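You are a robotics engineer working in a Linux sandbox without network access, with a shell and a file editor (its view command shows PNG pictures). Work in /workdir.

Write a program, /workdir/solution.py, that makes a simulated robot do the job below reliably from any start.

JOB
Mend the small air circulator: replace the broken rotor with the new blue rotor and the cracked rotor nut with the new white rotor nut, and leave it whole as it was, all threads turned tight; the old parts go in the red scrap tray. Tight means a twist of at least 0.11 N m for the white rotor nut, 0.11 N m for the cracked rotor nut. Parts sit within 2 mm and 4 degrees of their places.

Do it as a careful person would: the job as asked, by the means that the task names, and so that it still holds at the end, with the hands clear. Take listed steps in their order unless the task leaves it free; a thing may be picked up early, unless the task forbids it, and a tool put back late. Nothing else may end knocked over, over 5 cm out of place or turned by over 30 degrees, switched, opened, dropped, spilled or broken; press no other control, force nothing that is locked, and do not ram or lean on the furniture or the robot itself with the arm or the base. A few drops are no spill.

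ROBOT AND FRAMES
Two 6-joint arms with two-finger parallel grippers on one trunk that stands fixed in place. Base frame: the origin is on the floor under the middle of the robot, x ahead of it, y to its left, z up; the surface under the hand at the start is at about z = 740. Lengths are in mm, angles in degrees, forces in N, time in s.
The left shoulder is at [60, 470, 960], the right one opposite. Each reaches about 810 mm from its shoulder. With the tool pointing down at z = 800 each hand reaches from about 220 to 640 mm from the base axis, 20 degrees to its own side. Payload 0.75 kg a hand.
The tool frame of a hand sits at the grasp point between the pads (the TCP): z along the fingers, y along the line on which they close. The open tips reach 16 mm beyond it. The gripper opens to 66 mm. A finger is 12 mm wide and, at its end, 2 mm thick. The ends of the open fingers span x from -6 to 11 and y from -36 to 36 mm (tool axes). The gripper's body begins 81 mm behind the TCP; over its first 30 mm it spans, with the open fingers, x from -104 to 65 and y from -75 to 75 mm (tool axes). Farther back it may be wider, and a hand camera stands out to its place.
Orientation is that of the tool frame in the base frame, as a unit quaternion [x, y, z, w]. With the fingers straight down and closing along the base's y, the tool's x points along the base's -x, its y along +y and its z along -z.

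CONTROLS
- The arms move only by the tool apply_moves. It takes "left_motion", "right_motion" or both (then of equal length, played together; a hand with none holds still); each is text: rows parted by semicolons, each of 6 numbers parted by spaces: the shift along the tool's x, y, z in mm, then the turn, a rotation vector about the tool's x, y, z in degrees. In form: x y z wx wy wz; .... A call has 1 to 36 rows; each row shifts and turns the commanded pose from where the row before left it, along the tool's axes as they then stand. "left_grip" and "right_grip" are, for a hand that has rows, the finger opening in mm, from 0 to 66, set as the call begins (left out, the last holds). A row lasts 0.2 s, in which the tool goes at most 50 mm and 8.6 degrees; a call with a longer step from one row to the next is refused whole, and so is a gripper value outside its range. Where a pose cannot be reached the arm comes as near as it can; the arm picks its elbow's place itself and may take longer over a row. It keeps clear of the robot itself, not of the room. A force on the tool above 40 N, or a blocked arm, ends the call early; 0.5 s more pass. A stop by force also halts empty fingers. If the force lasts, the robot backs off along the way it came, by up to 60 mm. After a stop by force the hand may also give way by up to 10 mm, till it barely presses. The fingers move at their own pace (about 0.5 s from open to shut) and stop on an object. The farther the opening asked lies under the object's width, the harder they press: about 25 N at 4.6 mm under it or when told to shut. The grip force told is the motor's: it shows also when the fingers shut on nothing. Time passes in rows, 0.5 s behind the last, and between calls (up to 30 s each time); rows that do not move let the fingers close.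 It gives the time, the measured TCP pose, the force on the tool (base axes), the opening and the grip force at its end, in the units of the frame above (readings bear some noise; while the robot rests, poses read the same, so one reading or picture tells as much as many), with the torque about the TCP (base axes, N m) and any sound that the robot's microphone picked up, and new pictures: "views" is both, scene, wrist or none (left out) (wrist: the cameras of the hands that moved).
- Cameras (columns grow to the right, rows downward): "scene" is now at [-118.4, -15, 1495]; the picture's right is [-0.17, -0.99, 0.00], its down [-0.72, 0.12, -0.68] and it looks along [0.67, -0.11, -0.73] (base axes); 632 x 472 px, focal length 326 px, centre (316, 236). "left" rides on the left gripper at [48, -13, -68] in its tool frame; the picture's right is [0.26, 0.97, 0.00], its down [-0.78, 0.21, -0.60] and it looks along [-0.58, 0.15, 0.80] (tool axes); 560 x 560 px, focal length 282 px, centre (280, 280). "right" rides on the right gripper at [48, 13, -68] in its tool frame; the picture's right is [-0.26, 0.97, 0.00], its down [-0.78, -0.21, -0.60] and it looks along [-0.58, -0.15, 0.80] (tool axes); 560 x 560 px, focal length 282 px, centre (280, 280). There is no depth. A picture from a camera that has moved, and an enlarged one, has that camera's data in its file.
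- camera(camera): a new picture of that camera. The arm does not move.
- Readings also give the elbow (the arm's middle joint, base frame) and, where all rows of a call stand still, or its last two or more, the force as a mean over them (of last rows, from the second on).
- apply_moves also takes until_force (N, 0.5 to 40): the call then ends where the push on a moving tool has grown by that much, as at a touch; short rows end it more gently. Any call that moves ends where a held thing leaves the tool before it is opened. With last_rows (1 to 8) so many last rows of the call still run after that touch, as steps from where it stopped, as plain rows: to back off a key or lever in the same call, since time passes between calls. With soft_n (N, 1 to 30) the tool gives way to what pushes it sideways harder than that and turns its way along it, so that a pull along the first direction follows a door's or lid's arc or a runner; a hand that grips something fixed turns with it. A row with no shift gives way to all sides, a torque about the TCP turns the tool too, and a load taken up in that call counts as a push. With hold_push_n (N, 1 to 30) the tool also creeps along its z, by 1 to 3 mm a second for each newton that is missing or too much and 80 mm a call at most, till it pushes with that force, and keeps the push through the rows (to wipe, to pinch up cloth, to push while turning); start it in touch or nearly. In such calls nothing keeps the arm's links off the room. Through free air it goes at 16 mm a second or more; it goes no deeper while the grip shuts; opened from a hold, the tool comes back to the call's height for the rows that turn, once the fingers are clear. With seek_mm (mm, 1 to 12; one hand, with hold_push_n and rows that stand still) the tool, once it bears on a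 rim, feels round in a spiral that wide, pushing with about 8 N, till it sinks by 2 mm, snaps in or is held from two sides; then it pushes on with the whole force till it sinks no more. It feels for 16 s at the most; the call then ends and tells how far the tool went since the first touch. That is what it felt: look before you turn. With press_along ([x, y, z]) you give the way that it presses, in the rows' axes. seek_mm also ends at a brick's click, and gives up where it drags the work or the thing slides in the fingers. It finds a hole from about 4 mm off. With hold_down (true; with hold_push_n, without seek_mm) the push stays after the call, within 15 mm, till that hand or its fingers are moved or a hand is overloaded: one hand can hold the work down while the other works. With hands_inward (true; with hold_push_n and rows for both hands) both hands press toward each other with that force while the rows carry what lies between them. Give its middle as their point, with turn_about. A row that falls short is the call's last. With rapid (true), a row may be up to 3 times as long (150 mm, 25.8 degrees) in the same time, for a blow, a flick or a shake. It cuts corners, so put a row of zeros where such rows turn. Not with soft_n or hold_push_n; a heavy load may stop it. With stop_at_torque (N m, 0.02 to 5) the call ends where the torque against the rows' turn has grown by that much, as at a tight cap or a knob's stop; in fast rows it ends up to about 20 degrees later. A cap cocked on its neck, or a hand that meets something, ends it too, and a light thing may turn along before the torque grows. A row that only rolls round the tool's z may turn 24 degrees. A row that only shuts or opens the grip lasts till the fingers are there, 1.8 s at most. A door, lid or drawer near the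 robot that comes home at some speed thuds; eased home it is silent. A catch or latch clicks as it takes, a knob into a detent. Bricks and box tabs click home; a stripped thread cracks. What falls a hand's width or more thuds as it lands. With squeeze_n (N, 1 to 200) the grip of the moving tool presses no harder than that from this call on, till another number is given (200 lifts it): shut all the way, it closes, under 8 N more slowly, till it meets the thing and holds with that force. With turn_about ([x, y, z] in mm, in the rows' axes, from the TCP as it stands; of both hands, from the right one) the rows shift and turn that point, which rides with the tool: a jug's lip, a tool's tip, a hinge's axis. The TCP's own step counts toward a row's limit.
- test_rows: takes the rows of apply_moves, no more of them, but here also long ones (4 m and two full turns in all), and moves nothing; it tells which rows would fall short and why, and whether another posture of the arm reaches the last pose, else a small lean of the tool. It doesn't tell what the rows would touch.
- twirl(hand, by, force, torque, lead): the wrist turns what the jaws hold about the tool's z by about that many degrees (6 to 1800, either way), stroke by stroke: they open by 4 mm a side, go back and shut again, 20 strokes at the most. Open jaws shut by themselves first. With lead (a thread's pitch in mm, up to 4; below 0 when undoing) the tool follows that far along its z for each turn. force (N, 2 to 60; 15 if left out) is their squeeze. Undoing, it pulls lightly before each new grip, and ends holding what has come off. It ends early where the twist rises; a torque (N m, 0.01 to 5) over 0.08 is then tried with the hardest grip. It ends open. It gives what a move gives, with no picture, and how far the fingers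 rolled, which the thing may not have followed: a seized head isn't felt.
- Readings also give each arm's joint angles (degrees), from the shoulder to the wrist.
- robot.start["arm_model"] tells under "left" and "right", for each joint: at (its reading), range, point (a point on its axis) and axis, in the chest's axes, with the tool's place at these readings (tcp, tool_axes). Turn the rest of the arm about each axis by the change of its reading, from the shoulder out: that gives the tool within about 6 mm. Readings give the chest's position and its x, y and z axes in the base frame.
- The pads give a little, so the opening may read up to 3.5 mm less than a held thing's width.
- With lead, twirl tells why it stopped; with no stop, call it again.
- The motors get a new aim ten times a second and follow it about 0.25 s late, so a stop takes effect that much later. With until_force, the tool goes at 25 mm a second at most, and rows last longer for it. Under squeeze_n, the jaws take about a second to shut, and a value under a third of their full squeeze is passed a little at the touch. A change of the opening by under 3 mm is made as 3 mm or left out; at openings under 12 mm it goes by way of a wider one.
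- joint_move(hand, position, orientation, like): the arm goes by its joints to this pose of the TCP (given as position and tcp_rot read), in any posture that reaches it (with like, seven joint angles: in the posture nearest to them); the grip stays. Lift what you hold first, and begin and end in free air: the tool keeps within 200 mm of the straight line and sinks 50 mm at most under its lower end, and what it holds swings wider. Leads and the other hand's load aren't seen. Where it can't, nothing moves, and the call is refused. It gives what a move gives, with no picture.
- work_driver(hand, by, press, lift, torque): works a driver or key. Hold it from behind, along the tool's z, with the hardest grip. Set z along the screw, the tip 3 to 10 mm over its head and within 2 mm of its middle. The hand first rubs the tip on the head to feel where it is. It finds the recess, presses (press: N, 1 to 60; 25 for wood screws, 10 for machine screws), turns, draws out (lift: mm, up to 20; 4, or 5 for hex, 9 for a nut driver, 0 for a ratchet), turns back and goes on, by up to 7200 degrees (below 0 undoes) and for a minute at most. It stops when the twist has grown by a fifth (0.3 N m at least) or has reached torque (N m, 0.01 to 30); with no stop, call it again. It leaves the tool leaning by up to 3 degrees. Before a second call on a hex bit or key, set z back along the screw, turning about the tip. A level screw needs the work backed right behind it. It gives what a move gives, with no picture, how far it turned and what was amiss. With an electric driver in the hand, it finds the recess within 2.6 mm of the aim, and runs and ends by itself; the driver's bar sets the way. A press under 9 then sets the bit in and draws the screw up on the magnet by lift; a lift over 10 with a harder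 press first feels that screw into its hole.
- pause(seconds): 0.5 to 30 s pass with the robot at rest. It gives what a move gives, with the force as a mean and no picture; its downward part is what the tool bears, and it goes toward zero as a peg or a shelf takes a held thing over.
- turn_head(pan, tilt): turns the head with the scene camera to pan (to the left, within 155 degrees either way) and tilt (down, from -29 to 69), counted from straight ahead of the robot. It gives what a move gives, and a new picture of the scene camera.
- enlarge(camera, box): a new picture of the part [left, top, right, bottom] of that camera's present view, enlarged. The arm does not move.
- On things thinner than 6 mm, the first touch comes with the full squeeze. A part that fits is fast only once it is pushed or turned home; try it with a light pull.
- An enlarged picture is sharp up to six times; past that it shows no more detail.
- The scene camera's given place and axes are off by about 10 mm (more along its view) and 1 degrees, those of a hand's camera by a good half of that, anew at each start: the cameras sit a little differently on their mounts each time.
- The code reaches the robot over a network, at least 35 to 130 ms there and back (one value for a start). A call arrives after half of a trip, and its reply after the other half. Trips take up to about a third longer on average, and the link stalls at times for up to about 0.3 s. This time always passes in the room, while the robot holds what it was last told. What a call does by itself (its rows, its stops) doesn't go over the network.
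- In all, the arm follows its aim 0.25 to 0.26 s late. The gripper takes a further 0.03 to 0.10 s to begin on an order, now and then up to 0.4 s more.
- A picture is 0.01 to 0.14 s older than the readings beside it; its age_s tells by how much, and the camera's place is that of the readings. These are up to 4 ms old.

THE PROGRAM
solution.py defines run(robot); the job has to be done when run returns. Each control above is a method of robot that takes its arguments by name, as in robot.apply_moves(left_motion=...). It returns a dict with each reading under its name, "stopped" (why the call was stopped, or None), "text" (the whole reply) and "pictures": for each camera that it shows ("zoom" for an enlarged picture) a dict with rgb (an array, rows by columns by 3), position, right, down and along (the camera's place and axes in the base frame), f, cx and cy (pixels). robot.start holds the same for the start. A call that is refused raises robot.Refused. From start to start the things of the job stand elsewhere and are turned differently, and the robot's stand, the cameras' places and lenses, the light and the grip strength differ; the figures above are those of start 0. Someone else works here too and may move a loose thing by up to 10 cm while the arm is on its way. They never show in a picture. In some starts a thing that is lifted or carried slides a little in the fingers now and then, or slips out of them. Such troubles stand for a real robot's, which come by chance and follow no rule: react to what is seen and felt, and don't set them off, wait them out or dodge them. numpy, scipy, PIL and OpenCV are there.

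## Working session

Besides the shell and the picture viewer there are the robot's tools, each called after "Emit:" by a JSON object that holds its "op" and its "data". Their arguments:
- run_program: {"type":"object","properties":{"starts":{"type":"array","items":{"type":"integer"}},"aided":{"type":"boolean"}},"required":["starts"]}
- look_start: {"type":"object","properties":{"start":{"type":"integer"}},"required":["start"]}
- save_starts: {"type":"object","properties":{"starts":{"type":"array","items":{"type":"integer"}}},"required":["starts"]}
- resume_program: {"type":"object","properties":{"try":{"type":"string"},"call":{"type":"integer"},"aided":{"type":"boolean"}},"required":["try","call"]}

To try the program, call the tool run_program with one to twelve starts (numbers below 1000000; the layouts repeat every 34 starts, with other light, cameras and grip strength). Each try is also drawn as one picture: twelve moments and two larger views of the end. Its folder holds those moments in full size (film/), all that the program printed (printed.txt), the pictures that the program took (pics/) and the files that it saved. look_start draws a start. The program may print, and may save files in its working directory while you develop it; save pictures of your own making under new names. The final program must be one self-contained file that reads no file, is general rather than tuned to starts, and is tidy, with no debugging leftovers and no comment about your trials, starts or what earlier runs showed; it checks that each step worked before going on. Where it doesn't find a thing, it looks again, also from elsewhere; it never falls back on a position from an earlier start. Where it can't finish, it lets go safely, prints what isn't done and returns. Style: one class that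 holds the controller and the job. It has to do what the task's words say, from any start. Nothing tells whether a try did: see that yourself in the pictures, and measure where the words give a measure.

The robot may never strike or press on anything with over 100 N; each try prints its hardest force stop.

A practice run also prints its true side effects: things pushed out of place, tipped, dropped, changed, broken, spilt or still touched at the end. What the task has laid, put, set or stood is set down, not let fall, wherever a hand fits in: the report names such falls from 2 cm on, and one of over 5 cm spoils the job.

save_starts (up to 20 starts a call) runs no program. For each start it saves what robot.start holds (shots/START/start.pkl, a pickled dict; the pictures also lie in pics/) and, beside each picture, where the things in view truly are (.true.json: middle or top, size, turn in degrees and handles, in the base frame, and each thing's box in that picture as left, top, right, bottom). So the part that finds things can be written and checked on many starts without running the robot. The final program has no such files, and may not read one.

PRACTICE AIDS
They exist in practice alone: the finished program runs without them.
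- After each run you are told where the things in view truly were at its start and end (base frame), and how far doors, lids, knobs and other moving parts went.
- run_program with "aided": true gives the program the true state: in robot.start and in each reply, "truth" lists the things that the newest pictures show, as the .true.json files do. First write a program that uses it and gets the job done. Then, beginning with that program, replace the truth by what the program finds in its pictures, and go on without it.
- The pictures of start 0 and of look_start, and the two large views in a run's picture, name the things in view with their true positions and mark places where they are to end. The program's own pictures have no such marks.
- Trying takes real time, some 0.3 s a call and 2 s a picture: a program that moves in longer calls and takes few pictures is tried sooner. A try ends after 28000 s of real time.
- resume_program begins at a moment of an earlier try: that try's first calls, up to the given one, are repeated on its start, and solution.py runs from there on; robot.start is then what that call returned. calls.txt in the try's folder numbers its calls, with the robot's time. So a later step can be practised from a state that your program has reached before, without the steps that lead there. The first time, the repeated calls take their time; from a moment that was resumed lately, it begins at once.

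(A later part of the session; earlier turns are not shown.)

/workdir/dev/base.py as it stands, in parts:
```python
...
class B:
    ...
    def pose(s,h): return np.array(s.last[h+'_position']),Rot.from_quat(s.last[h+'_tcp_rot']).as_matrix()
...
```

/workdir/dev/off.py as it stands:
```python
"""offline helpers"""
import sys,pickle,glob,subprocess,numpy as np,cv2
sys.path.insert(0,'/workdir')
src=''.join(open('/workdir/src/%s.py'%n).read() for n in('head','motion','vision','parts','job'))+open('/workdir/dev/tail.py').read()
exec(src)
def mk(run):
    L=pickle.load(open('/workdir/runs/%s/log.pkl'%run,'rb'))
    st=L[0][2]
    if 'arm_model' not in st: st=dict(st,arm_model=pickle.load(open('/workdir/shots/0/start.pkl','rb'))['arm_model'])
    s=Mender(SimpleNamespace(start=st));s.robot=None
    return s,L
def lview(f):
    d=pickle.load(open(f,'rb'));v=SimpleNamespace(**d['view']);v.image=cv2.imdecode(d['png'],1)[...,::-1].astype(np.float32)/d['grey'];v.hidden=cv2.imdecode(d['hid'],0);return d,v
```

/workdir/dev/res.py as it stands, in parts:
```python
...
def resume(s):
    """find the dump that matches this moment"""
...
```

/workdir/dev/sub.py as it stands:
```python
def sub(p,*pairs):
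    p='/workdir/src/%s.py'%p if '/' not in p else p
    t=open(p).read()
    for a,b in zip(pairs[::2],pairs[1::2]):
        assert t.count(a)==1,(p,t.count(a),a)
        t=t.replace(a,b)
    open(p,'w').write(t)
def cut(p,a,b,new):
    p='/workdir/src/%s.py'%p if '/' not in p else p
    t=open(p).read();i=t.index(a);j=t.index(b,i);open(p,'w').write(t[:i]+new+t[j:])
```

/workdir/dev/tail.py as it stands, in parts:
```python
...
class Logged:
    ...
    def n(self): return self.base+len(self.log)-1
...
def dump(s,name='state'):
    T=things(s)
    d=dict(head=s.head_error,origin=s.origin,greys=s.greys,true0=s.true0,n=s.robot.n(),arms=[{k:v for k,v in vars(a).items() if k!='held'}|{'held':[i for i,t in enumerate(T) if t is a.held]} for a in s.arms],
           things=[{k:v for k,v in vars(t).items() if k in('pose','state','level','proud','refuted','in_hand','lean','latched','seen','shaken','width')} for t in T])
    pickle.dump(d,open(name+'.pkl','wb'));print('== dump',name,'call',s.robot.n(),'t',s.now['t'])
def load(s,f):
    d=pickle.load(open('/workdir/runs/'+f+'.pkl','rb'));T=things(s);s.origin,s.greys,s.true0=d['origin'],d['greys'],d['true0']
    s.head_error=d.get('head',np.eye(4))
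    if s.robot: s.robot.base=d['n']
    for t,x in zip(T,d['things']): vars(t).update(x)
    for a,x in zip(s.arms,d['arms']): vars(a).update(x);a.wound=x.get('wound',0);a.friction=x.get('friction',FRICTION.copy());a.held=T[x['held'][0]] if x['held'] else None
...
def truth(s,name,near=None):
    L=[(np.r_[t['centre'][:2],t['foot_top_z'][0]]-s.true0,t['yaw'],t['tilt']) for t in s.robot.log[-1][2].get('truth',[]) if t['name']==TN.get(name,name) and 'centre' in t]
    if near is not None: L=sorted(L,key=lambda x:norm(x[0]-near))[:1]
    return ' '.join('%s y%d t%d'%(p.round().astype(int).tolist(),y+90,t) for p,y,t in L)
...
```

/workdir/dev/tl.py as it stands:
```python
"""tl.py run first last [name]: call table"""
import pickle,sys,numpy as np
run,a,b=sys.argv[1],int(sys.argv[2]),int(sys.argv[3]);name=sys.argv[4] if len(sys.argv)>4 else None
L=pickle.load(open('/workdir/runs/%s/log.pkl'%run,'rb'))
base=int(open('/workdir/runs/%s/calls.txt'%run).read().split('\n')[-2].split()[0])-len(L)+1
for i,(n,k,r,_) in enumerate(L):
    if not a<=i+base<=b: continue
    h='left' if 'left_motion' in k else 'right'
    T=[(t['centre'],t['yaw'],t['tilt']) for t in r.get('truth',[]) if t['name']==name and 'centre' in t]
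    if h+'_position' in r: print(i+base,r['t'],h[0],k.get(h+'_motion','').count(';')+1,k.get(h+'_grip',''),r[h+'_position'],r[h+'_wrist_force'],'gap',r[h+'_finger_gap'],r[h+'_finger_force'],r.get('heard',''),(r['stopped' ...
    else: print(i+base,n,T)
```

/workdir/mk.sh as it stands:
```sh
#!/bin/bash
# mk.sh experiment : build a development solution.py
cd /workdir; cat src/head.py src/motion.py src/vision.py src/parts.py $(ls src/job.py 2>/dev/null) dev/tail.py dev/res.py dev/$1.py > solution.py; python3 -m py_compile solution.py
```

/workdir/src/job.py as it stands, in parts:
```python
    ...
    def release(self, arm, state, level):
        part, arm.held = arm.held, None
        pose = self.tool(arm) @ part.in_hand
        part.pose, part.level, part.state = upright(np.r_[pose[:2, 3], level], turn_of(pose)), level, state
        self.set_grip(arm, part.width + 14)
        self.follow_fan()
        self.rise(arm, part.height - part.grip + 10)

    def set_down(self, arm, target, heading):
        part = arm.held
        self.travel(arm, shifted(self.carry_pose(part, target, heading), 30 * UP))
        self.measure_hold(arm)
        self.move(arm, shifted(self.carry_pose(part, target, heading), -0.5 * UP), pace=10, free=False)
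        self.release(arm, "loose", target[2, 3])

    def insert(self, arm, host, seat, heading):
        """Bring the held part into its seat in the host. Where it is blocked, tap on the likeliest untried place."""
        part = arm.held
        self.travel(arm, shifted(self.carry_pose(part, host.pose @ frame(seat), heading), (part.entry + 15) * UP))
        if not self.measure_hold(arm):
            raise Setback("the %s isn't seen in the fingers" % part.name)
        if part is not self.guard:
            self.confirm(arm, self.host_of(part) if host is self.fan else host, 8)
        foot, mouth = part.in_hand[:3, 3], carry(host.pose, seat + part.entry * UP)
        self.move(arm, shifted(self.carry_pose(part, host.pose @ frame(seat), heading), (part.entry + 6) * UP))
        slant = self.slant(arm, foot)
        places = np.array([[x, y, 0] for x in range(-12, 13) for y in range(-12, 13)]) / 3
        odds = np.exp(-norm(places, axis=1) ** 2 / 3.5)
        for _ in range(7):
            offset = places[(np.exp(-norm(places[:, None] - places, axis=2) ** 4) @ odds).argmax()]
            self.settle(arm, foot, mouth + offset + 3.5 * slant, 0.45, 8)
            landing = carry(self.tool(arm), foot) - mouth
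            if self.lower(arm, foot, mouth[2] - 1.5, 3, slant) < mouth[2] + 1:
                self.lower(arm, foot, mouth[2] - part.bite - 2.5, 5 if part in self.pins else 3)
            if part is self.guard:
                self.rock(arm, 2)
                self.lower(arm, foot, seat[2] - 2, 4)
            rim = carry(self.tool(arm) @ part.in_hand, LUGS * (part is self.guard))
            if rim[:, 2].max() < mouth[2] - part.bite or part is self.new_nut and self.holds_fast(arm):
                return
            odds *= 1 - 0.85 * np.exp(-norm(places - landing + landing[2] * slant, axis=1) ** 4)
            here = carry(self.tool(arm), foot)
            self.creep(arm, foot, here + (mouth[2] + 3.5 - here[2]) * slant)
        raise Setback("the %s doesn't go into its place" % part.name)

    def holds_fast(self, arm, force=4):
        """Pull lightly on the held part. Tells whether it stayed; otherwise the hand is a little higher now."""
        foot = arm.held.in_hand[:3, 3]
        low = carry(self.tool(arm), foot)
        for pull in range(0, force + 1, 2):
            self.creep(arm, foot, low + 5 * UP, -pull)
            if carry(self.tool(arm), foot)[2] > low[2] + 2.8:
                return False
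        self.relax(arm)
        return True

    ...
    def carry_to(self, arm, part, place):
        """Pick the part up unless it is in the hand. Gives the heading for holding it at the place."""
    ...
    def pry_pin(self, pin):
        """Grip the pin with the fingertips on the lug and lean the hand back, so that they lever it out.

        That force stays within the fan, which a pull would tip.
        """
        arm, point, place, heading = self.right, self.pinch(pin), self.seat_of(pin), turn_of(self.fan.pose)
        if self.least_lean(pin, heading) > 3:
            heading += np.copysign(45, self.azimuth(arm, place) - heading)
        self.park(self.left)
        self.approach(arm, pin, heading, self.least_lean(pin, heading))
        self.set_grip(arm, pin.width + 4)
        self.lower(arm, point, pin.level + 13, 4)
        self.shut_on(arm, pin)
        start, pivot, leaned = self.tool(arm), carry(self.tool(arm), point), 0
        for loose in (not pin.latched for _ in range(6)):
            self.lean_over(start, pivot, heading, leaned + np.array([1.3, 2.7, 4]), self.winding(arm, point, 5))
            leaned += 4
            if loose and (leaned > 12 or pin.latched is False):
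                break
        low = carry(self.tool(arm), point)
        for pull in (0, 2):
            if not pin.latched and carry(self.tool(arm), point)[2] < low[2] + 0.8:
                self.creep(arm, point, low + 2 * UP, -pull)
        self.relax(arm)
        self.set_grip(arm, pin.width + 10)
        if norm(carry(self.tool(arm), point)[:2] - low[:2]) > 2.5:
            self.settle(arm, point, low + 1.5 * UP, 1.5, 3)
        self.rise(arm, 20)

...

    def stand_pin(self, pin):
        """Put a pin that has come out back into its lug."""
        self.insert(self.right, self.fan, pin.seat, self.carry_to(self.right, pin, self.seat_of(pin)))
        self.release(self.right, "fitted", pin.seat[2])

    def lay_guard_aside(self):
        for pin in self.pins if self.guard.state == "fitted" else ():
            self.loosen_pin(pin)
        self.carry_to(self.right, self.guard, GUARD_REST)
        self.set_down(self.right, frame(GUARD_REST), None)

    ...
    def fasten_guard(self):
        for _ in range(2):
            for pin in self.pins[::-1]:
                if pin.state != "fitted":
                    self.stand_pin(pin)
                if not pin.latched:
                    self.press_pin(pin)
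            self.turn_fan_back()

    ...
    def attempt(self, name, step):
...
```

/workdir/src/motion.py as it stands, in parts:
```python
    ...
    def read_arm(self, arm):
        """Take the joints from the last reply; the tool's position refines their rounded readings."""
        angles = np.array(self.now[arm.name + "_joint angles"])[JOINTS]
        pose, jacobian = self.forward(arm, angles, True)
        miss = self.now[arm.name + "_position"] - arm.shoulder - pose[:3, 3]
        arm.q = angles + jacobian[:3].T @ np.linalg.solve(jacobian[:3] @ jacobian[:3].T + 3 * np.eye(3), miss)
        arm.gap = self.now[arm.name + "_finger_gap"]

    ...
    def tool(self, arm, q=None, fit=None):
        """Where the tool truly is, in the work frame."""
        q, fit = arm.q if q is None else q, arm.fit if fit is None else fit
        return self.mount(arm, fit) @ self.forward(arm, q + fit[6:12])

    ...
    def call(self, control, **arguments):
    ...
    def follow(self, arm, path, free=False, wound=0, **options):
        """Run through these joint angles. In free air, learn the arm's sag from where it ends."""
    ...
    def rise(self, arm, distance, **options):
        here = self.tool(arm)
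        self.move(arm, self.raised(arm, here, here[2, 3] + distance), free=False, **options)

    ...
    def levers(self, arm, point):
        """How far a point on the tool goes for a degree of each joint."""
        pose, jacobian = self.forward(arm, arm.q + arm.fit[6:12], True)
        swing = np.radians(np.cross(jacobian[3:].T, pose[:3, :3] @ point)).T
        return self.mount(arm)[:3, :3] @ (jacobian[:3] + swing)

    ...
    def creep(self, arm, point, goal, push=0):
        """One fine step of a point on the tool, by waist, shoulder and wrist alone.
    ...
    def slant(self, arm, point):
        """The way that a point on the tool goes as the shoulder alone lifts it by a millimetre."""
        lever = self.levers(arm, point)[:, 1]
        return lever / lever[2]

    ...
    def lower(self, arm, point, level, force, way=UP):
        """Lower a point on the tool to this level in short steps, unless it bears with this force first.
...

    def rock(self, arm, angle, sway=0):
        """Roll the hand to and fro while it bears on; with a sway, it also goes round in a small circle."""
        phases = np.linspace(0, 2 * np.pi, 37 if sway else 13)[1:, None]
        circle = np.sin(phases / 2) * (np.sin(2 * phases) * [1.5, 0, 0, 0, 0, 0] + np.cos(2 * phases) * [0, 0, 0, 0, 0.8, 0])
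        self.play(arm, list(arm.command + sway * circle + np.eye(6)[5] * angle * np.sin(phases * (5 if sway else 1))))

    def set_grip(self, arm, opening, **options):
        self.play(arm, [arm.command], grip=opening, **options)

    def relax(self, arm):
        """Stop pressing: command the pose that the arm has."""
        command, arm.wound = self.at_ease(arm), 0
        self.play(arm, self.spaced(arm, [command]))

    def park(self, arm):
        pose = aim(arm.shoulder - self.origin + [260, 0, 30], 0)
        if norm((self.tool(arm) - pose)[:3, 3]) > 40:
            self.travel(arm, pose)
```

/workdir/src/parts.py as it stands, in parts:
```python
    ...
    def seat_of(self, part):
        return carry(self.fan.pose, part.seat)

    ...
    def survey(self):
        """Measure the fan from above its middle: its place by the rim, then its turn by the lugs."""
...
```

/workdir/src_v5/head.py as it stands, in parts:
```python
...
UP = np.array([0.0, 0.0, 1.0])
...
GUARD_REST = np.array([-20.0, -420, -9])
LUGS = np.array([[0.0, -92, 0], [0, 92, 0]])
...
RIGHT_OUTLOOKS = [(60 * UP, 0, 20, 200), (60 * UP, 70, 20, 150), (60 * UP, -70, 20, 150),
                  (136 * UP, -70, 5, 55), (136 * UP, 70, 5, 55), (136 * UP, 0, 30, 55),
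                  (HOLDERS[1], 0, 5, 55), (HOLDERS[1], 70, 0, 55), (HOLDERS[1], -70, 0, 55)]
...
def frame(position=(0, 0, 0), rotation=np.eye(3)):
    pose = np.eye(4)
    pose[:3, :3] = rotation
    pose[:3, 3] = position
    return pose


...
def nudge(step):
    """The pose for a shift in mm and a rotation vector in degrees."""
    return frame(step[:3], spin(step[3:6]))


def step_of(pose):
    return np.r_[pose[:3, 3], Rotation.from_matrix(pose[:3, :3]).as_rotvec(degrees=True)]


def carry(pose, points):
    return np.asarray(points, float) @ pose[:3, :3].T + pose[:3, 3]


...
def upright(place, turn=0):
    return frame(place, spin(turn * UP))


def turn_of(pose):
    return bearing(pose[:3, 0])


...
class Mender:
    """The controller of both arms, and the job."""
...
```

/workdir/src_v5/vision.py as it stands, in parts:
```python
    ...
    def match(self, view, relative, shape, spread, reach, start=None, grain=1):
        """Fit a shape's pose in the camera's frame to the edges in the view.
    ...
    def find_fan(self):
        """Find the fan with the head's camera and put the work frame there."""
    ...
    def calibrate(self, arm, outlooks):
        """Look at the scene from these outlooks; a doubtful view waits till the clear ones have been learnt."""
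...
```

```bash
cd /workdir && python3 - <<'E'
exec(open('/workdir/dev/sub.py').read())
cut('motion','    def rock(self, arm, angle','    def set_grip(','''    def stir(self, arm, point, radius):
        """Bring a point on the tool twice round a small circle and back, while the hand rolls a little to and fro."""
        phases = np.linspace(0, 4 * np.pi, 35)
        reach = radius / norm(self.levers(arm, point)[:2], axis=0).clip(1)
        ways = np.c_[np.sin(phases), 0 * phases, 0 * phases, 0 * phases, np.cos(phases), 0.35 * np.sin(2.5 * phases)]
        self.relax(arm)
        self.follow(arm, list(arm.q + ways * reach * np.minimum(1, 3 * np.sin(phases / 4))[:, None]))

''')
cut('job','            if self.lower(arm, foot, mouth[2] - 1.5, 3, slant) < mouth[2] + 1:','            odds *= 1 - 0.85','''            if self.lower(arm, foot, mouth[2] - 1.5, 3, slant) < mouth[2] + 1 and self.sinks(arm, foot, mouth[2]):
                return
''')
sub('job','''    def holds_fast(self''','''    def sinks(self, arm, foot, mouth):
        """Lower the held part on from the mouth of its seat. Tells whether it has found its way in.

        Half way down, the guard is stirred till its pins drop into their holes: left on the lugs, they would topple.
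        """
        part = arm.held
        if part is not self.guard:
            return (self.lower(arm, foot, mouth - part.bite - 2.5, 3) < mouth - part.bite
                    or part is self.new_nut and self.holds_fast(arm))
        for depth, least, force, radius in ((3, 1.2, 1.5, 2.4), (9, part.bite, 3, 1.5)):
            self.lower(arm, foot, mouth - depth, force)
            if carry(self.tool(arm) @ part.in_hand, LUGS)[:, 2].max() > mouth - least:
                return False
            self.stir(arm, foot, radius)
        return True

    def holds_fast(self''','''                self.creep(arm, point, low + 2 * UP, -pull)
''','''                self.creep(arm, point, low + 2 * UP, -pull)
        self.lower(arm, point, low[2] + 2.5, 2, self.slant(arm, point))
''','''                if pin.state != "fitted":
                    self.stand_pin(pin)
''','')
cut('job','    def stand_pin(','    def lay_guard_aside','')
E
cat > dev/p3.py <<'E'
def pz(s):
    s.call('camera',camera='right')
    T=s.robot.log[-1][2].get('truth',[])
    P=sorted([t for t in T if t['name']=='guard pin' and 'centre' in t],key=lambda t:t['centre'][1]);s.tilt=max(t['tilt'] for t in P)
    G=s.tool(s.right)@s.guard.in_hand
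    return '%d%s g%s e%s'%(s.robot.n(),[(int(t['centre'][2]-749-12),t['tilt']) for t in P],truth(s,'guard'),carry(G,LUGS)[:,2])
def main(s):
    arm,guard=s.right,s.guard
    if not resume(s):
        s.park(s.left);s.park(s.right);s.find_fan();s.calibrate(s.right,RIGHT_OUTLOOKS);print()
        print('## 1');s.attempt('off',s.lay_guard_aside);dump(s,'s02')
    rng=np.random.default_rng(int(s.now['t']*10));out=[]
    def stir(arm,point,radius):
        a=pz(s);Mender.stir(s,arm,point,radius);out.append(a+' -> '+pz(s))
    s.stir=stir
    for j in range(3):
      s.survey();s.carry_to(arm,guard,s.seat_of(guard));P=s.fan.pose
      for k in range(4):
        off=np.r_[rng.normal(size=2)*.8,0,0,0,rng.normal()*.4];out.clear()
        s.fan.pose=P@nudge(off)
        try: s.insert(arm,s.fan,guard.seat,None)
        except Setback as e: print('SETBACK',e)
        s.relax(arm);pz(s)
        print('TRIAL',off[[0,1,5]],'fan',truth(s,'fan'),*['\n   TT '+o for o in out])
        if s.tilt>30: return
        if k<3 or j<2: s.rise(arm,25)
      s.fan.pose=P
      if j<2: s.set_down(arm,frame(GUARD_REST),None)
    s.release(arm,'fitted',94);s.survey();s.fasten_guard();s.park(arm)
E
./mk.sh p3; grep -n -A14 'SOUND 75' runs/064_start20/out.txt | sed 's/lag \[[^]]*\]//; s/  */ /g' | cut -c1-200;  grep -B4 'SOUND 75' runs/064_start20/out.txt | sed 's/lag \[[^]]*\]//; s/  */ /g' | cut -c1-200; python3 dev/tl.py 064_start20 72 82
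```

```text
14: SOUND 75 pop
15- shut 75 pt [ -2.1 90.6 112.1] F [-4.5 -4.7 3.1] Mz 0.01 gap 15.6
16- 77 creep [ -3.1 89.5 114.1] 0 err [-0.1 -0.1 -1.8] Fz -0.8
17- 78 creep [ -3.1 89.5 114.1] -2 err [-0.2 -0.2 -1.8] Fz -2.3
18- SOUND 80 snap
19- 81 approach right guard pin hd 45 lean 13 roll 0
20- 85 loc fan h56 s0.95 o0 [ 0.3 0.1 -0.2] y0.4 t0.1 T [0, 0, 0] y0 t0
21- 86 loc guard pin h45 s0.90 o0 [-0.9 91.9 93.2] y0.4 t0.1 T [-1, 92, 93] y1 t1
22- 100 lower [ -0.1 92.5 119.6] to 106.0/4: 119.8/-0.6 120.2/1.4 117.1/0.2 116.2/0.5 114.8/1.7 112.4/1.6 112.4/2.4 112.3/4.7 [-0.4 91.8]
23- shut 101 pt [ -0.8 92.1 112.4] F [-5.1 -6.5 6.3] Mz -0.03 gap 15.6
24- SOUND 102 pop
25- 104 creep [ -0.6 92.4 115.6] 0 err [-0.1 -0.4 -0.9] Fz -1.9
26- 107 approach right guard hd 0 lean 0 roll 0
27- 111 loc fan's rim h105 s0.96 o0 [0.4 0.4 0. ] y0.4 t0.1 T [0, 0, 0] y0 t0
28- 112 loc guard h158 s0.96 o0 [ 0.2 0.5 94.3] y-0.1 t0.0 T [0, 0, 94] y0 t0
 62 approach right guard pin hd 45 lean 13 roll 0
 67 loc fan h56 s0.93 o0 [ 0.6 0.5 -0.2] y0.3 t0.1 T [0, 0, 0] y0 t0
 68 loc guard pin h43 s0.90 o0 [-0.3 92.2 93.2] y0.3 t0.1 T [0, 92, 93] y0 t0
 74 lower [ -1.3 91. 113.1] to 106.0/4: 112.0/2.6 111.8/6.8 [-1.3 90.3]
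 SOUND 75 pop
72 130.1 r 1 18.3 [466.1, 7.1, 875.0] [-3.7, -3.6, -1.2] gap 17.9 0.0   []
73 131.3 r 3  [465.9, 6.2, 873.9] [-3.5, -3.7, 2.6] gap 17.9 0.2   []
74 132.5 r 3  [466.1, 6.5, 873.7] [-1.3, -1.7, 6.8] gap 17.9 0.1   []
75 133.9 r 1 0.0 [465.3, 6.8, 874.0] [-4.5, -4.7, 3.1] gap 15.6 28.0 pop  []
76 135.5 r 5  [463.9, 4.9, 874.1] [6.3, 7.2, 6.2] gap 15.6 27.8   []
77 136.7 r 3  [463.8, 4.8, 874.3] [5.3, 4.8, -0.8] gap 15.6 28.1   []
78 137.9 r 3  [463.7, 4.7, 874.3] [1.8, 3.1, -2.3] gap 15.6 28.2   []
79 139.1 r 3  [463.7, 4.6, 874.2] [2.3, 3.7, 2.4] gap 15.6 28.0   []
80 140.1 r 1 24.3 [462.5, 3.3, 873.6] [0.0, -0.1, 0.1] gap 24.7 0.0 snap  []
81 141.9 r 6  [460.6, 2.2, 888.1] [0.2, -0.8, -1.8] gap 24.7 0.1   []
82 143.8 r 6  [459.4, 0.4, 907.3] [0.4, -0.9, -2.7] gap 24.7 0.1   []
```

Emit:
{"op": "run_program", "data": {"starts": [17,26,20,9], "aided": true}}

```text
start 17: the program ran to its end; ended at 858 s after 585 calls; force stops 0; side effects: sf guard is still touched; picture: runs/065_start17/film.png
truly, at the start (base frame, mm): blue rotor middle [570.0, -11.0, 763.0], turned -90.0 degrees; front guard middle [520.0, -185.0, 864.0], turned -90.0 degrees; white rotor nut middle [387.0, -115.0, 758.0], turned 53.0 degrees; guard pin middle [520.0, -93.0, 854.0], turned -90.0 degrees; guard pin middle [520.0, -277.0, 854.0], turned -90.0 degrees; broken rotor middle [513.0, -188.0, 835.0], turned -90.0 degrees; cracked rotor nut middle [520.0, -185.0, 858.0], turned -90.0 degrees; red scrap tray top [500.0, 169.0, 753.0], turned -90.0 degrees; small fan body middle [520.0, -185.0, 804.0], turned -90.0 degrees; red scrap tray middle [500.0, 169.0, 760.0], turned -90.0 degrees; fan parts board middle [500.0, -120.0, 750.0], turned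 -90.0 degrees; small air circulator leaflet middle [823.0, -193.0, 873.0], turned -98.0 degrees
truly, at the end (base frame, mm): blue rotor middle [570.0, -11.0, 763.0], turned -90.0 degrees; front guard middle [520.0, -183.0, 866.0], turned -89.0 degrees; white rotor nut middle [387.0, -115.0, 758.0], turned 53.0 degrees; guard pin middle [519.0, -91.0, 858.0], turned -78.0 degrees; guard pin middle [521.0, -281.0, 859.0], turned -104.0 degrees; broken rotor middle [513.0, -187.0, 835.0], turned -89.0 degrees; cracked rotor nut middle [520.0, -184.0, 858.0], turned -89.0 degrees; red scrap tray top [500.0, 169.0, 753.0], turned -90.0 degrees; small fan body middle [520.0, -184.0, 804.0], turned -89.0 degrees; fan parts board middle [500.0, -120.0, 750.0], turned -90.0 degrees; small air circulator leaflet middle [823.0, -193.0, 873.0], turned -98.0 degrees; red scrap tray middle [500.0, 169.0, 760.0], turned -90.0 degrees

start 26: the program ran to its end; ended at 395 s after 265 calls; force stops 0; side effects: sf guard is still touched; picture: runs/065_start26/film.png
truly, at the start (base frame, mm): blue rotor middle [520.0, 139.0, 763.0], turned -90.0 degrees; front guard middle [470.0, -35.0, 864.0], turned -90.0 degrees; white rotor nut middle [490.0, -213.0, 758.0], turned -116.0 degrees; guard pin middle [470.0, 57.0, 854.0], turned -90.0 degrees; guard pin middle [470.0, -127.0, 854.0], turned -90.0 degrees; broken rotor middle [463.0, -38.0, 835.0], turned -90.0 degrees; cracked rotor nut middle [470.0, -35.0, 858.0], turned -90.0 degrees; red scrap tray top [450.0, 319.0, 753.0], turned -90.0 degrees; small fan body middle [470.0, -35.0, 804.0], turned -90.0 degrees; fan parts board middle [450.0, 30.0, 750.0], turned -90.0 degrees; red scrap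 tray middle [450.0, 319.0, 760.0], turned -90.0 degrees
truly, at the end (base frame, mm): blue rotor middle [520.0, 139.0, 763.0], turned -90.0 degrees; front guard middle [475.0, -38.0, 875.0], turned -94.0 degrees; white rotor nut middle [490.0, -213.0, 758.0], turned -116.0 degrees; guard pin middle [481.0, 54.0, 873.0], turned -106.0 degrees; guard pin middle [467.0, -133.0, 861.0], turned -107.0 degrees; broken rotor middle [463.0, -39.0, 835.0], turned -91.0 degrees; cracked rotor nut middle [470.0, -36.0, 858.0], turned -90.0 degrees; red scrap tray top [450.0, 319.0, 753.0], turned -90.0 degrees; small fan body middle [470.0, -36.0, 804.0], turned -90.0 degrees; fan parts board middle [450.0, 30.0, 750.0], turned -90.0 degrees; small air circulator leaflet middle [769.0, -5.0, 873.0], turned -91.0 degrees; red scrap tray middle [450.0, 319.0, 760.0], turned -90.0 degrees

start 20: the program ran to its end; ended at 323 s after 198 calls; force stops 0; side effects: sf guard is still touched; picture: runs/065_start20/film.png
truly, at the start (base frame, mm): blue rotor middle [499.0, 98.0, 763.0], turned -90.0 degrees; front guard middle [470.0, -85.0, 864.0], turned -90.0 degrees; white rotor nut middle [335.0, -107.0, 758.0], turned -148.0 degrees; guard pin middle [470.0, 7.0, 854.0], turned -90.0 degrees; guard pin middle [470.0, -177.0, 854.0], turned -90.0 degrees; broken rotor middle [463.0, -88.0, 835.0], turned -90.0 degrees; red scrap tray top [450.0, 269.0, 753.0], turned -90.0 degrees; small fan body middle [470.0, -85.0, 804.0], turned -90.0 degrees; fan parts board middle [450.0, -20.0, 750.0], turned -90.0 degrees; red scrap tray middle [450.0, 269.0, 760.0], turned -90.0 degrees
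truly, at the end (base frame, mm): blue rotor middle [499.0, 98.0, 763.0], turned -90.0 degrees; front guard middle [471.0, -83.0, 867.0], turned -90.0 degrees; white rotor nut middle [335.0, -107.0, 758.0], turned -148.0 degrees; guard pin middle [471.0, 4.0, 861.0], turned -77.0 degrees; guard pin middle [470.0, -176.0, 859.0], turned -101.0 degrees; broken rotor middle [463.0, -87.0, 835.0], turned -90.0 degrees; red scrap tray top [450.0, 269.0, 753.0], turned -90.0 degrees; small fan body middle [470.0, -84.0, 804.0], turned -90.0 degrees; fan parts board middle [450.0, -20.0, 750.0], turned -90.0 degrees; small air circulator leaflet middle [765.0, -8.0, 873.0], turned -100.0 degrees; red scrap tray middle [450.0, 269.0, 760.0], turned -90.0 degrees

start 9: the program ran to its end; ended at 1612 s after 1177 calls; force stops 0; side effects: none; picture: runs/065_start9/film.png
truly, at the start (base frame, mm): blue rotor middle [470.0, -11.0, 763.0], turned -90.0 degrees; front guard middle [420.0, -185.0, 864.0], turned -90.0 degrees; white rotor nut middle [427.0, -346.0, 758.0], turned 66.0 degrees; guard pin middle [420.0, -93.0, 854.0], turned -90.0 degrees; guard pin middle [420.0, -277.0, 854.0], turned -90.0 degrees; broken rotor middle [413.0, -188.0, 835.0], turned -90.0 degrees; red scrap tray top [400.0, 169.0, 753.0], turned -90.0 degrees; small fan body middle [420.0, -185.0, 804.0], turned -90.0 degrees; fan parts board middle [400.0, -120.0, 750.0], turned -90.0 degrees; red scrap tray middle [400.0, 169.0, 760.0], turned -90.0 degrees; small air circulator leaflet middle [708.0, -196.0, 873.0], turned -97.0 degrees
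truly, at the end (base frame, mm): blue rotor middle [470.0, -11.0, 763.0], turned -90.0 degrees; front guard middle [418.0, -183.0, 864.0], turned -91.0 degrees; white rotor nut middle [427.0, -346.0, 758.0], turned 66.0 degrees; guard pin middle [419.0, -92.0, 854.0], turned -51.0 degrees; guard pin middle [416.0, -276.0, 854.0], turned -35.0 degrees; broken rotor middle [410.0, -186.0, 835.0], turned -91.0 degrees; red scrap tray top [400.0, 169.0, 753.0], turned -90.0 degrees; small fan body middle [418.0, -184.0, 804.0], turned -91.0 degrees; red scrap tray middle [400.0, 169.0, 760.0], turned -90.0 degrees; fan parts board middle [400.0, -120.0, 750.0], turned -90.0 degrees
```

```bash
cd /workdir && for d in runs/065_*; do echo == $d; grep -E '^TRIAL|TT |SETBACK|Error|STOP|While|NOLOC|NOHOLD|thud' $d/out.txt | sed 's/  */ /g; s/\[ /[/g; s/, /,/g; s/TRIAL/T/; s/ TT//' | cut -c1-170; done
```

```text
== runs/065_start17
SETBACK the guard doesn't go into its place
T [1.1 -0.4 -0. ] fan [0,0,0] y0 t0 
 134[(98,1),(96,1)] g[0,0,96] y0 t1 e[98.2 96.9] -> 137[(101,0),(101,0)] g[3,3,101] y0 t0 e[101.8 102. ]
T [1. 0.2 0.3] fan [0,0,0] y0 t0 
 259[(98,1),(95,1)] g[1,0,95] y0 t1 e[98.8 96.8] -> 262[(98,2),(96,2)] g[0,1,93] y0 t2 e[98.8 97.2] 
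 270[(95,1),(94,0)] g[1,1,93] y0 t1 e[95.6 94.1] -> 273[(97,1),(95,1)] g[1,2,95] y0 t1 e[97.7 95.7]
T [-0.5 0.7 0.4] fan [0,0,0] y0 t0 
 310[(95,0),(96,0)] g[0,0,96] y0 t0 e[96.8 97.1] -> 313[(96,0),(97,0)] g[0,1,97] y0 t0 e[97.1 98.1] 
 321[(94,0),(94,0)] g[0,0,94] y0 t0 e[94.1 93.5] -> 324[(94,0),(94,0)] g[0,0,94] y0 t0 e[94.2 94.1]
SETBACK the guard doesn't go into its place
T [-1.6 0.2 -0.5] fan [-1,1,0] y1 t0 
 341[(100,12),(96,1)] g[-2,0,96] y-1 t1 e[98.7 97.4] -> 344[(101,10),(96,1)] g[-4,0,96] y-1 t1 e[99.1 98.1] 
 392[(101,9),(98,1)] g[-4,1,98] y-1 t1 e[99.1 99.4] -> 395[(101,0),(102,0)] g[-2,4,102] y-1 t0 e[101.1 103. ]
T [0.1 -0.5 -0.1] fan [0,1,0] y1 t0 
 484[(97,6),(97,8)] g[0,2,95] y1 t1 e[97.1 97.2] -> 487[(96,1),(95,1)] g[0,2,95] y1 t1 e[96.2 96.5] 
 490[(95,1),(94,0)] g[0,2,94] y1 t0 e[93.8 94.8] -> 493[(94,0),(94,0)] g[1,2,94] y1 t0 e[94.6 95.1]
T [-0.4 -0.3 -0.3] fan [0,1,0] y1 t0 
 513[(98,1),(98,1)] g[-1,0,98] y1 t0 e[99. 98.] -> 516[(98,0),(97,0)] g[-1,0,98] y1 t0 e[99. 97.5] 
 522[(94,0),(94,0)] g[0,1,94] y1 t0 e[94.2 93.4] -> 525[(94,0),(94,0)] g[0,1,94] y1 t0 e[94.5 93.6]
T [-0.3 0. 0.6] fan [0,1,0] y1 t0 
 547[(100,13),(100,12)] g[-1,0,97] y2 t1 e[98.5 98.8] -> 550[(99,10),(100,13)] g[-2,-1,97] y1 t1 e[98.9 98.6] 
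 569[(100,21),(100,3)] g[-2,1,97] y2 t1 e[98.5 99.5] -> 572[(101,29),(100,1)] g[-1,2,96] y1 t2 e[97.6 100.3] 
 580[(98,40),(97,4)] g[0,2,93] y1 t1 e[94.6 96.1] -> 583[(98,41),(97,4)] g[0,2,94] y1 t1 e[94.7 96.9]
== runs/065_start20
T [0.8 0.1 -0.1] fan [0,0,0] y0 t0 
 137[(98,1),(96,1)] g[0,-1,96] y0 t1 e[98.6 96.7] -> 140[(95,0),(94,0)] g[0,0,95] y0 t0 e[95.6 94.8] 
 143[(94,0),(94,0)] g[0,0,94] y0 t0 e[94. 93.6] -> 146[(94,0),(94,0)] g[0,0,94] y0 t0 e[94.1 93.5]
T [-0.6 0.9 -0.2] fan [0,1,0] y0 t0 
 183[(100,7),(100,18)] g[0,2,97] y0 t1 e[99.1 97.7] -> 186[(99,3),(102,35)] g[1,2,97] y0 t1 e[99.3 98. ] 
 193[(97,10),(98,39)] g[1,2,94] y0 t1 e[95.6 94.5] -> 196[(98,2),(100,36)] g[1,2,95] y0 t1 e[97.5 96.9]
== runs/065_start26
T [0.4 0.2 -0.1] fan [0,-1,0] y0 t0 
 126[(99,2),(97,1)] g[-1,-1,97] y0 t1 e[99.1 97.2] -> 129[(97,2),(95,2)] g[-1,-1,93] y0 t2 e[97.6 95.6] 
 136[(94,0),(95,1)] g[0,-2,94] y-1 t0 e[93.4 93.7] -> 139[(94,0),(94,0)] g[-1,-2,94] y-1 t0 e[93.6 94.2]
SETBACK the guard doesn't go into its place
T [-0.3 0.9 -0.1] fan [0,-1,0] y0 t0 
 189[(95,1),(96,1)] g[-1,-1,95] y-1 t1 e[93.1 99.1] -> 192[(95,0),(96,0)] g[0,0,95] y-1 t0 e[92.4 98.9]
== runs/065_start9
T [1.2 -0.3 -0.9] fan [0,0,0] y0 t0 
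 133[(99,1),(100,13)] g[2,1,100] y0 t0 e[99.8 100. ] -> 136[(100,0),(101,9)] g[2,0,100] y0 t0 e[100.3 100.4] 
 167[(99,3),(100,18)] g[-1,-2,96] y0 t1 e[100. 97.1] -> 170[(99,1),(98,1)] g[-1,0,99] y0 t1 e[100.9 98.5] 
 179[(96,1),(94,0)] g[-1,0,94] y0 t1 e[96.9 93.5] -> 182[(95,1),(94,1)] g[0,1,94] y0 t1 e[96.6 94. ]
SETBACK the guard doesn't go into its place
T [0.8 1.2 -0.6] fan [-1,0,0] y0 t0 
 201[(101,1),(96,1)] g[-2,-1,95] y-1 t1 e[99.9 97.2] -> 204[(101,3),(96,1)] g[-3,0,96] y-1 t1 e[100.2 97.4] 
 246[(100,3),(101,12)] g[2,2,99] y-1 t0 e[99.5 99.9] -> 249[(100,10),(101,7)] g[3,3,100] y-1 t0 e[100.1 100.5] 
 311[(99,13),(101,7)] g[3,2,98] y-2 t1 e[99.1 99.1] -> 314[(100,15),(101,11)] g[3,3,98] y-2 t1 e[99.3 99.6] 
 341[(101,0),(101,9)] g[2,4,99] y-2 t0 e[99.8 99.5] -> 344[(101,5),(101,6)] g[2,4,100] y-2 t0 e[99.9 100. ]
SETBACK the guard doesn't go into its place
T [-0.8 0.3 -0.1] fan [-1,0,0] y1 t0 
 368[(100,7),(97,5)] g[-2,-1,96] y0 t1 e[99.8 97.3] -> 371[(101,9),(96,1)] g[-2,0,95] y-1 t1 e[99.8 97.5] 
 390[(100,4),(97,1)] g[-2,1,97] y0 t1 e[99.4 98.3] -> 393[(101,6),(98,3)] g[-2,2,98] y0 t1 e[100.4 99. ]
SETBACK the guard doesn't go into its place
T [-0.3 1.3 -0.1] fan [-1,1,0] y0 t0 
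 480[(100,6),(100,16)] g[-2,2,97] y0 t1 e[99.9 98.1] -> 483[(101,11),(100,12)] g[-1,4,99] y0 t1 e[100.3 99.4] 
 500[(100,12),(96,2)] g[-2,1,95] y0 t2 e[99.8 97. ] -> 503[(101,11),(96,2)] g[-3,2,95] y-1 t2 e[99.9 97.1] 
 524[(101,11),(100,17)] g[-3,2,96] y-1 t2 e[99.6 97.9] -> 527[(100,3),(98,5)] g[-2,3,95] y-1 t2 e[99.8 98.2] 
 575[(100,0),(96,2)] g[-3,0,94] y-1 t2 e[100. 97.6] -> 578[(100,0),(97,3)] g[-3,1,94] y-2 t3 e[100.6 98. ]
T [-0.9 -0.1 0.2] fan [-1,1,0] y0 t0 
 653[(99,4),(96,1)] g[-2,0,96] y-1 t1 e[99. 96.7] -> 656[(99,1),(97,1)] g[-2,1,97] y-1 t1 e[99.4 98.1] 
 662[(95,1),(94,0)] g[-1,2,93] y-1 t1 e[96.5 93.8] -> 665[(96,1),(94,1)] g[-1,2,94] y0 t1 e[96.9 94.2]
SETBACK the guard doesn't go into its place
T [0.5 0.7 -0.1] fan [-2,1,0] y0 t0 
 682[(99,2),(97,1)] g[-2,1,96] y-1 t1 e[99.4 97.6] -> 685[(100,3),(98,1)] g[-3,1,97] y-1 t1 e[100.5 98.4] 
 701[(100,6),(97,1)] g[-3,1,96] y-1 t1 e[99.8 97.5] -> 704[(101,11),(97,1)] g[-3,1,97] y-1 t1 e[100.2 97.5] 
 729[(99,2),(100,0)] g[1,3,99] y-2 t0 e[99.8 99.7] -> 732[(100,0),(101,1)] g[2,5,100] y-1 t1 e[101.4 102. ] 
 762[(101,1),(95,2)] g[-3,1,95] y-1 t2 e[99.8 96.1] -> 765[(101,3),(96,2)] g[-3,1,95] y-1 t2 e[101.1 96.7]
T [0.4 -0.4 -0.2] fan [-2,1,0] y0 t0 
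 813[(97,1),(95,1)] g[-2,0,94] y0 t1 e[98. 95.7] -> 816[(97,1),(95,1)] g[-2,0,95] y0 t1 e[98.5 95.7] 
 821[(96,1),(94,0)] g[-2,1,94] y-1 t1 e[96.6 93.7] -> 824[(95,1),(94,0)] g[-2,1,94] y-1 t1 e[96.7 93.8]
T [0.8 -0. 0.2] fan [-2,1,0] y0 t0 
 843[(100,10),(96,1)] g[-1,1,96] y0 t1 e[99.2 97.7] -> 846[(99,1),(96,1)] g[-1,1,97] y0 t1 e[99.1 97.2] 
 850[(96,1),(94,0)] g[-1,2,93] y0 t1 e[96.1 94.3] -> 853[(95,1),(94,1)] g[-1,2,93] y0 t1 e[95.9 94.2]
SETBACK the guard doesn't go into its place
T [0.3 0.1 -0.6] fan [-2,1,0] y0 t0 
 912[(100,7),(96,1)] g[-3,2,96] y-1 t1 e[99.7 97.5] -> 915[(100,6),(96,1)] g[-3,2,96] y-1 t1 e[99.8 97.4]
T [-1.4 -1.6 0.2] fan [-2,1,0] y0 t0 
 1024[(98,8),(99,8)] g[-2,0,98] y0 t0 e[98.4 98.8] -> 1027[(97,1),(97,1)] g[-2,0,98] y0 t0 e[98.2 98.5] 
 1035[(94,0),(94,0)] g[-2,0,94] y0 t0 e[93.8 94.1] -> 1038[(94,0),(95,0)] g[-1,2,95] y0 t0 e[94.8 95.5]
T [0.6 0.2 0.2] fan [-2,1,0] y0 t0 
 1057[(100,5),(97,5)] g[-3,0,95] y-1 t1 e[99.7 97.2] -> 1060[(100,4),(97,1)] g[-3,0,96] y-1 t2 e[100.4 97.5] 
 1080[(100,11),(96,1)] g[-2,1,95] y-1 t1 e[99.6 96.7] -> 1083[(98,1),(95,1)] g[-2,0,95] y0 t1 e[98.6 96.2] 
 1088[(95,1),(94,0)] g[-2,1,93] y0 t1 e[96.1 94. ] -> 1091[(95,1),(94,0)] g[-2,1,93] y0 t1 e[95.8 94. ]
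T [-1. 0.5 -0.7] fan [-2,1,0] y0 t0 
 1112[(100,10),(97,1)] g[-3,1,97] y-1 t1 e[99.4 98. ] -> 1115[(99,3),(97,1)] g[-2,2,97] y-1 t1 e[99.4 98.2] 
 1122[(95,1),(94,1)] g[-2,2,93] y0 t1 e[95.5 94. ] -> 1125[(95,0),(94,1)] g[-1,2,94] y0 t0 e[95.7 94.1]
```

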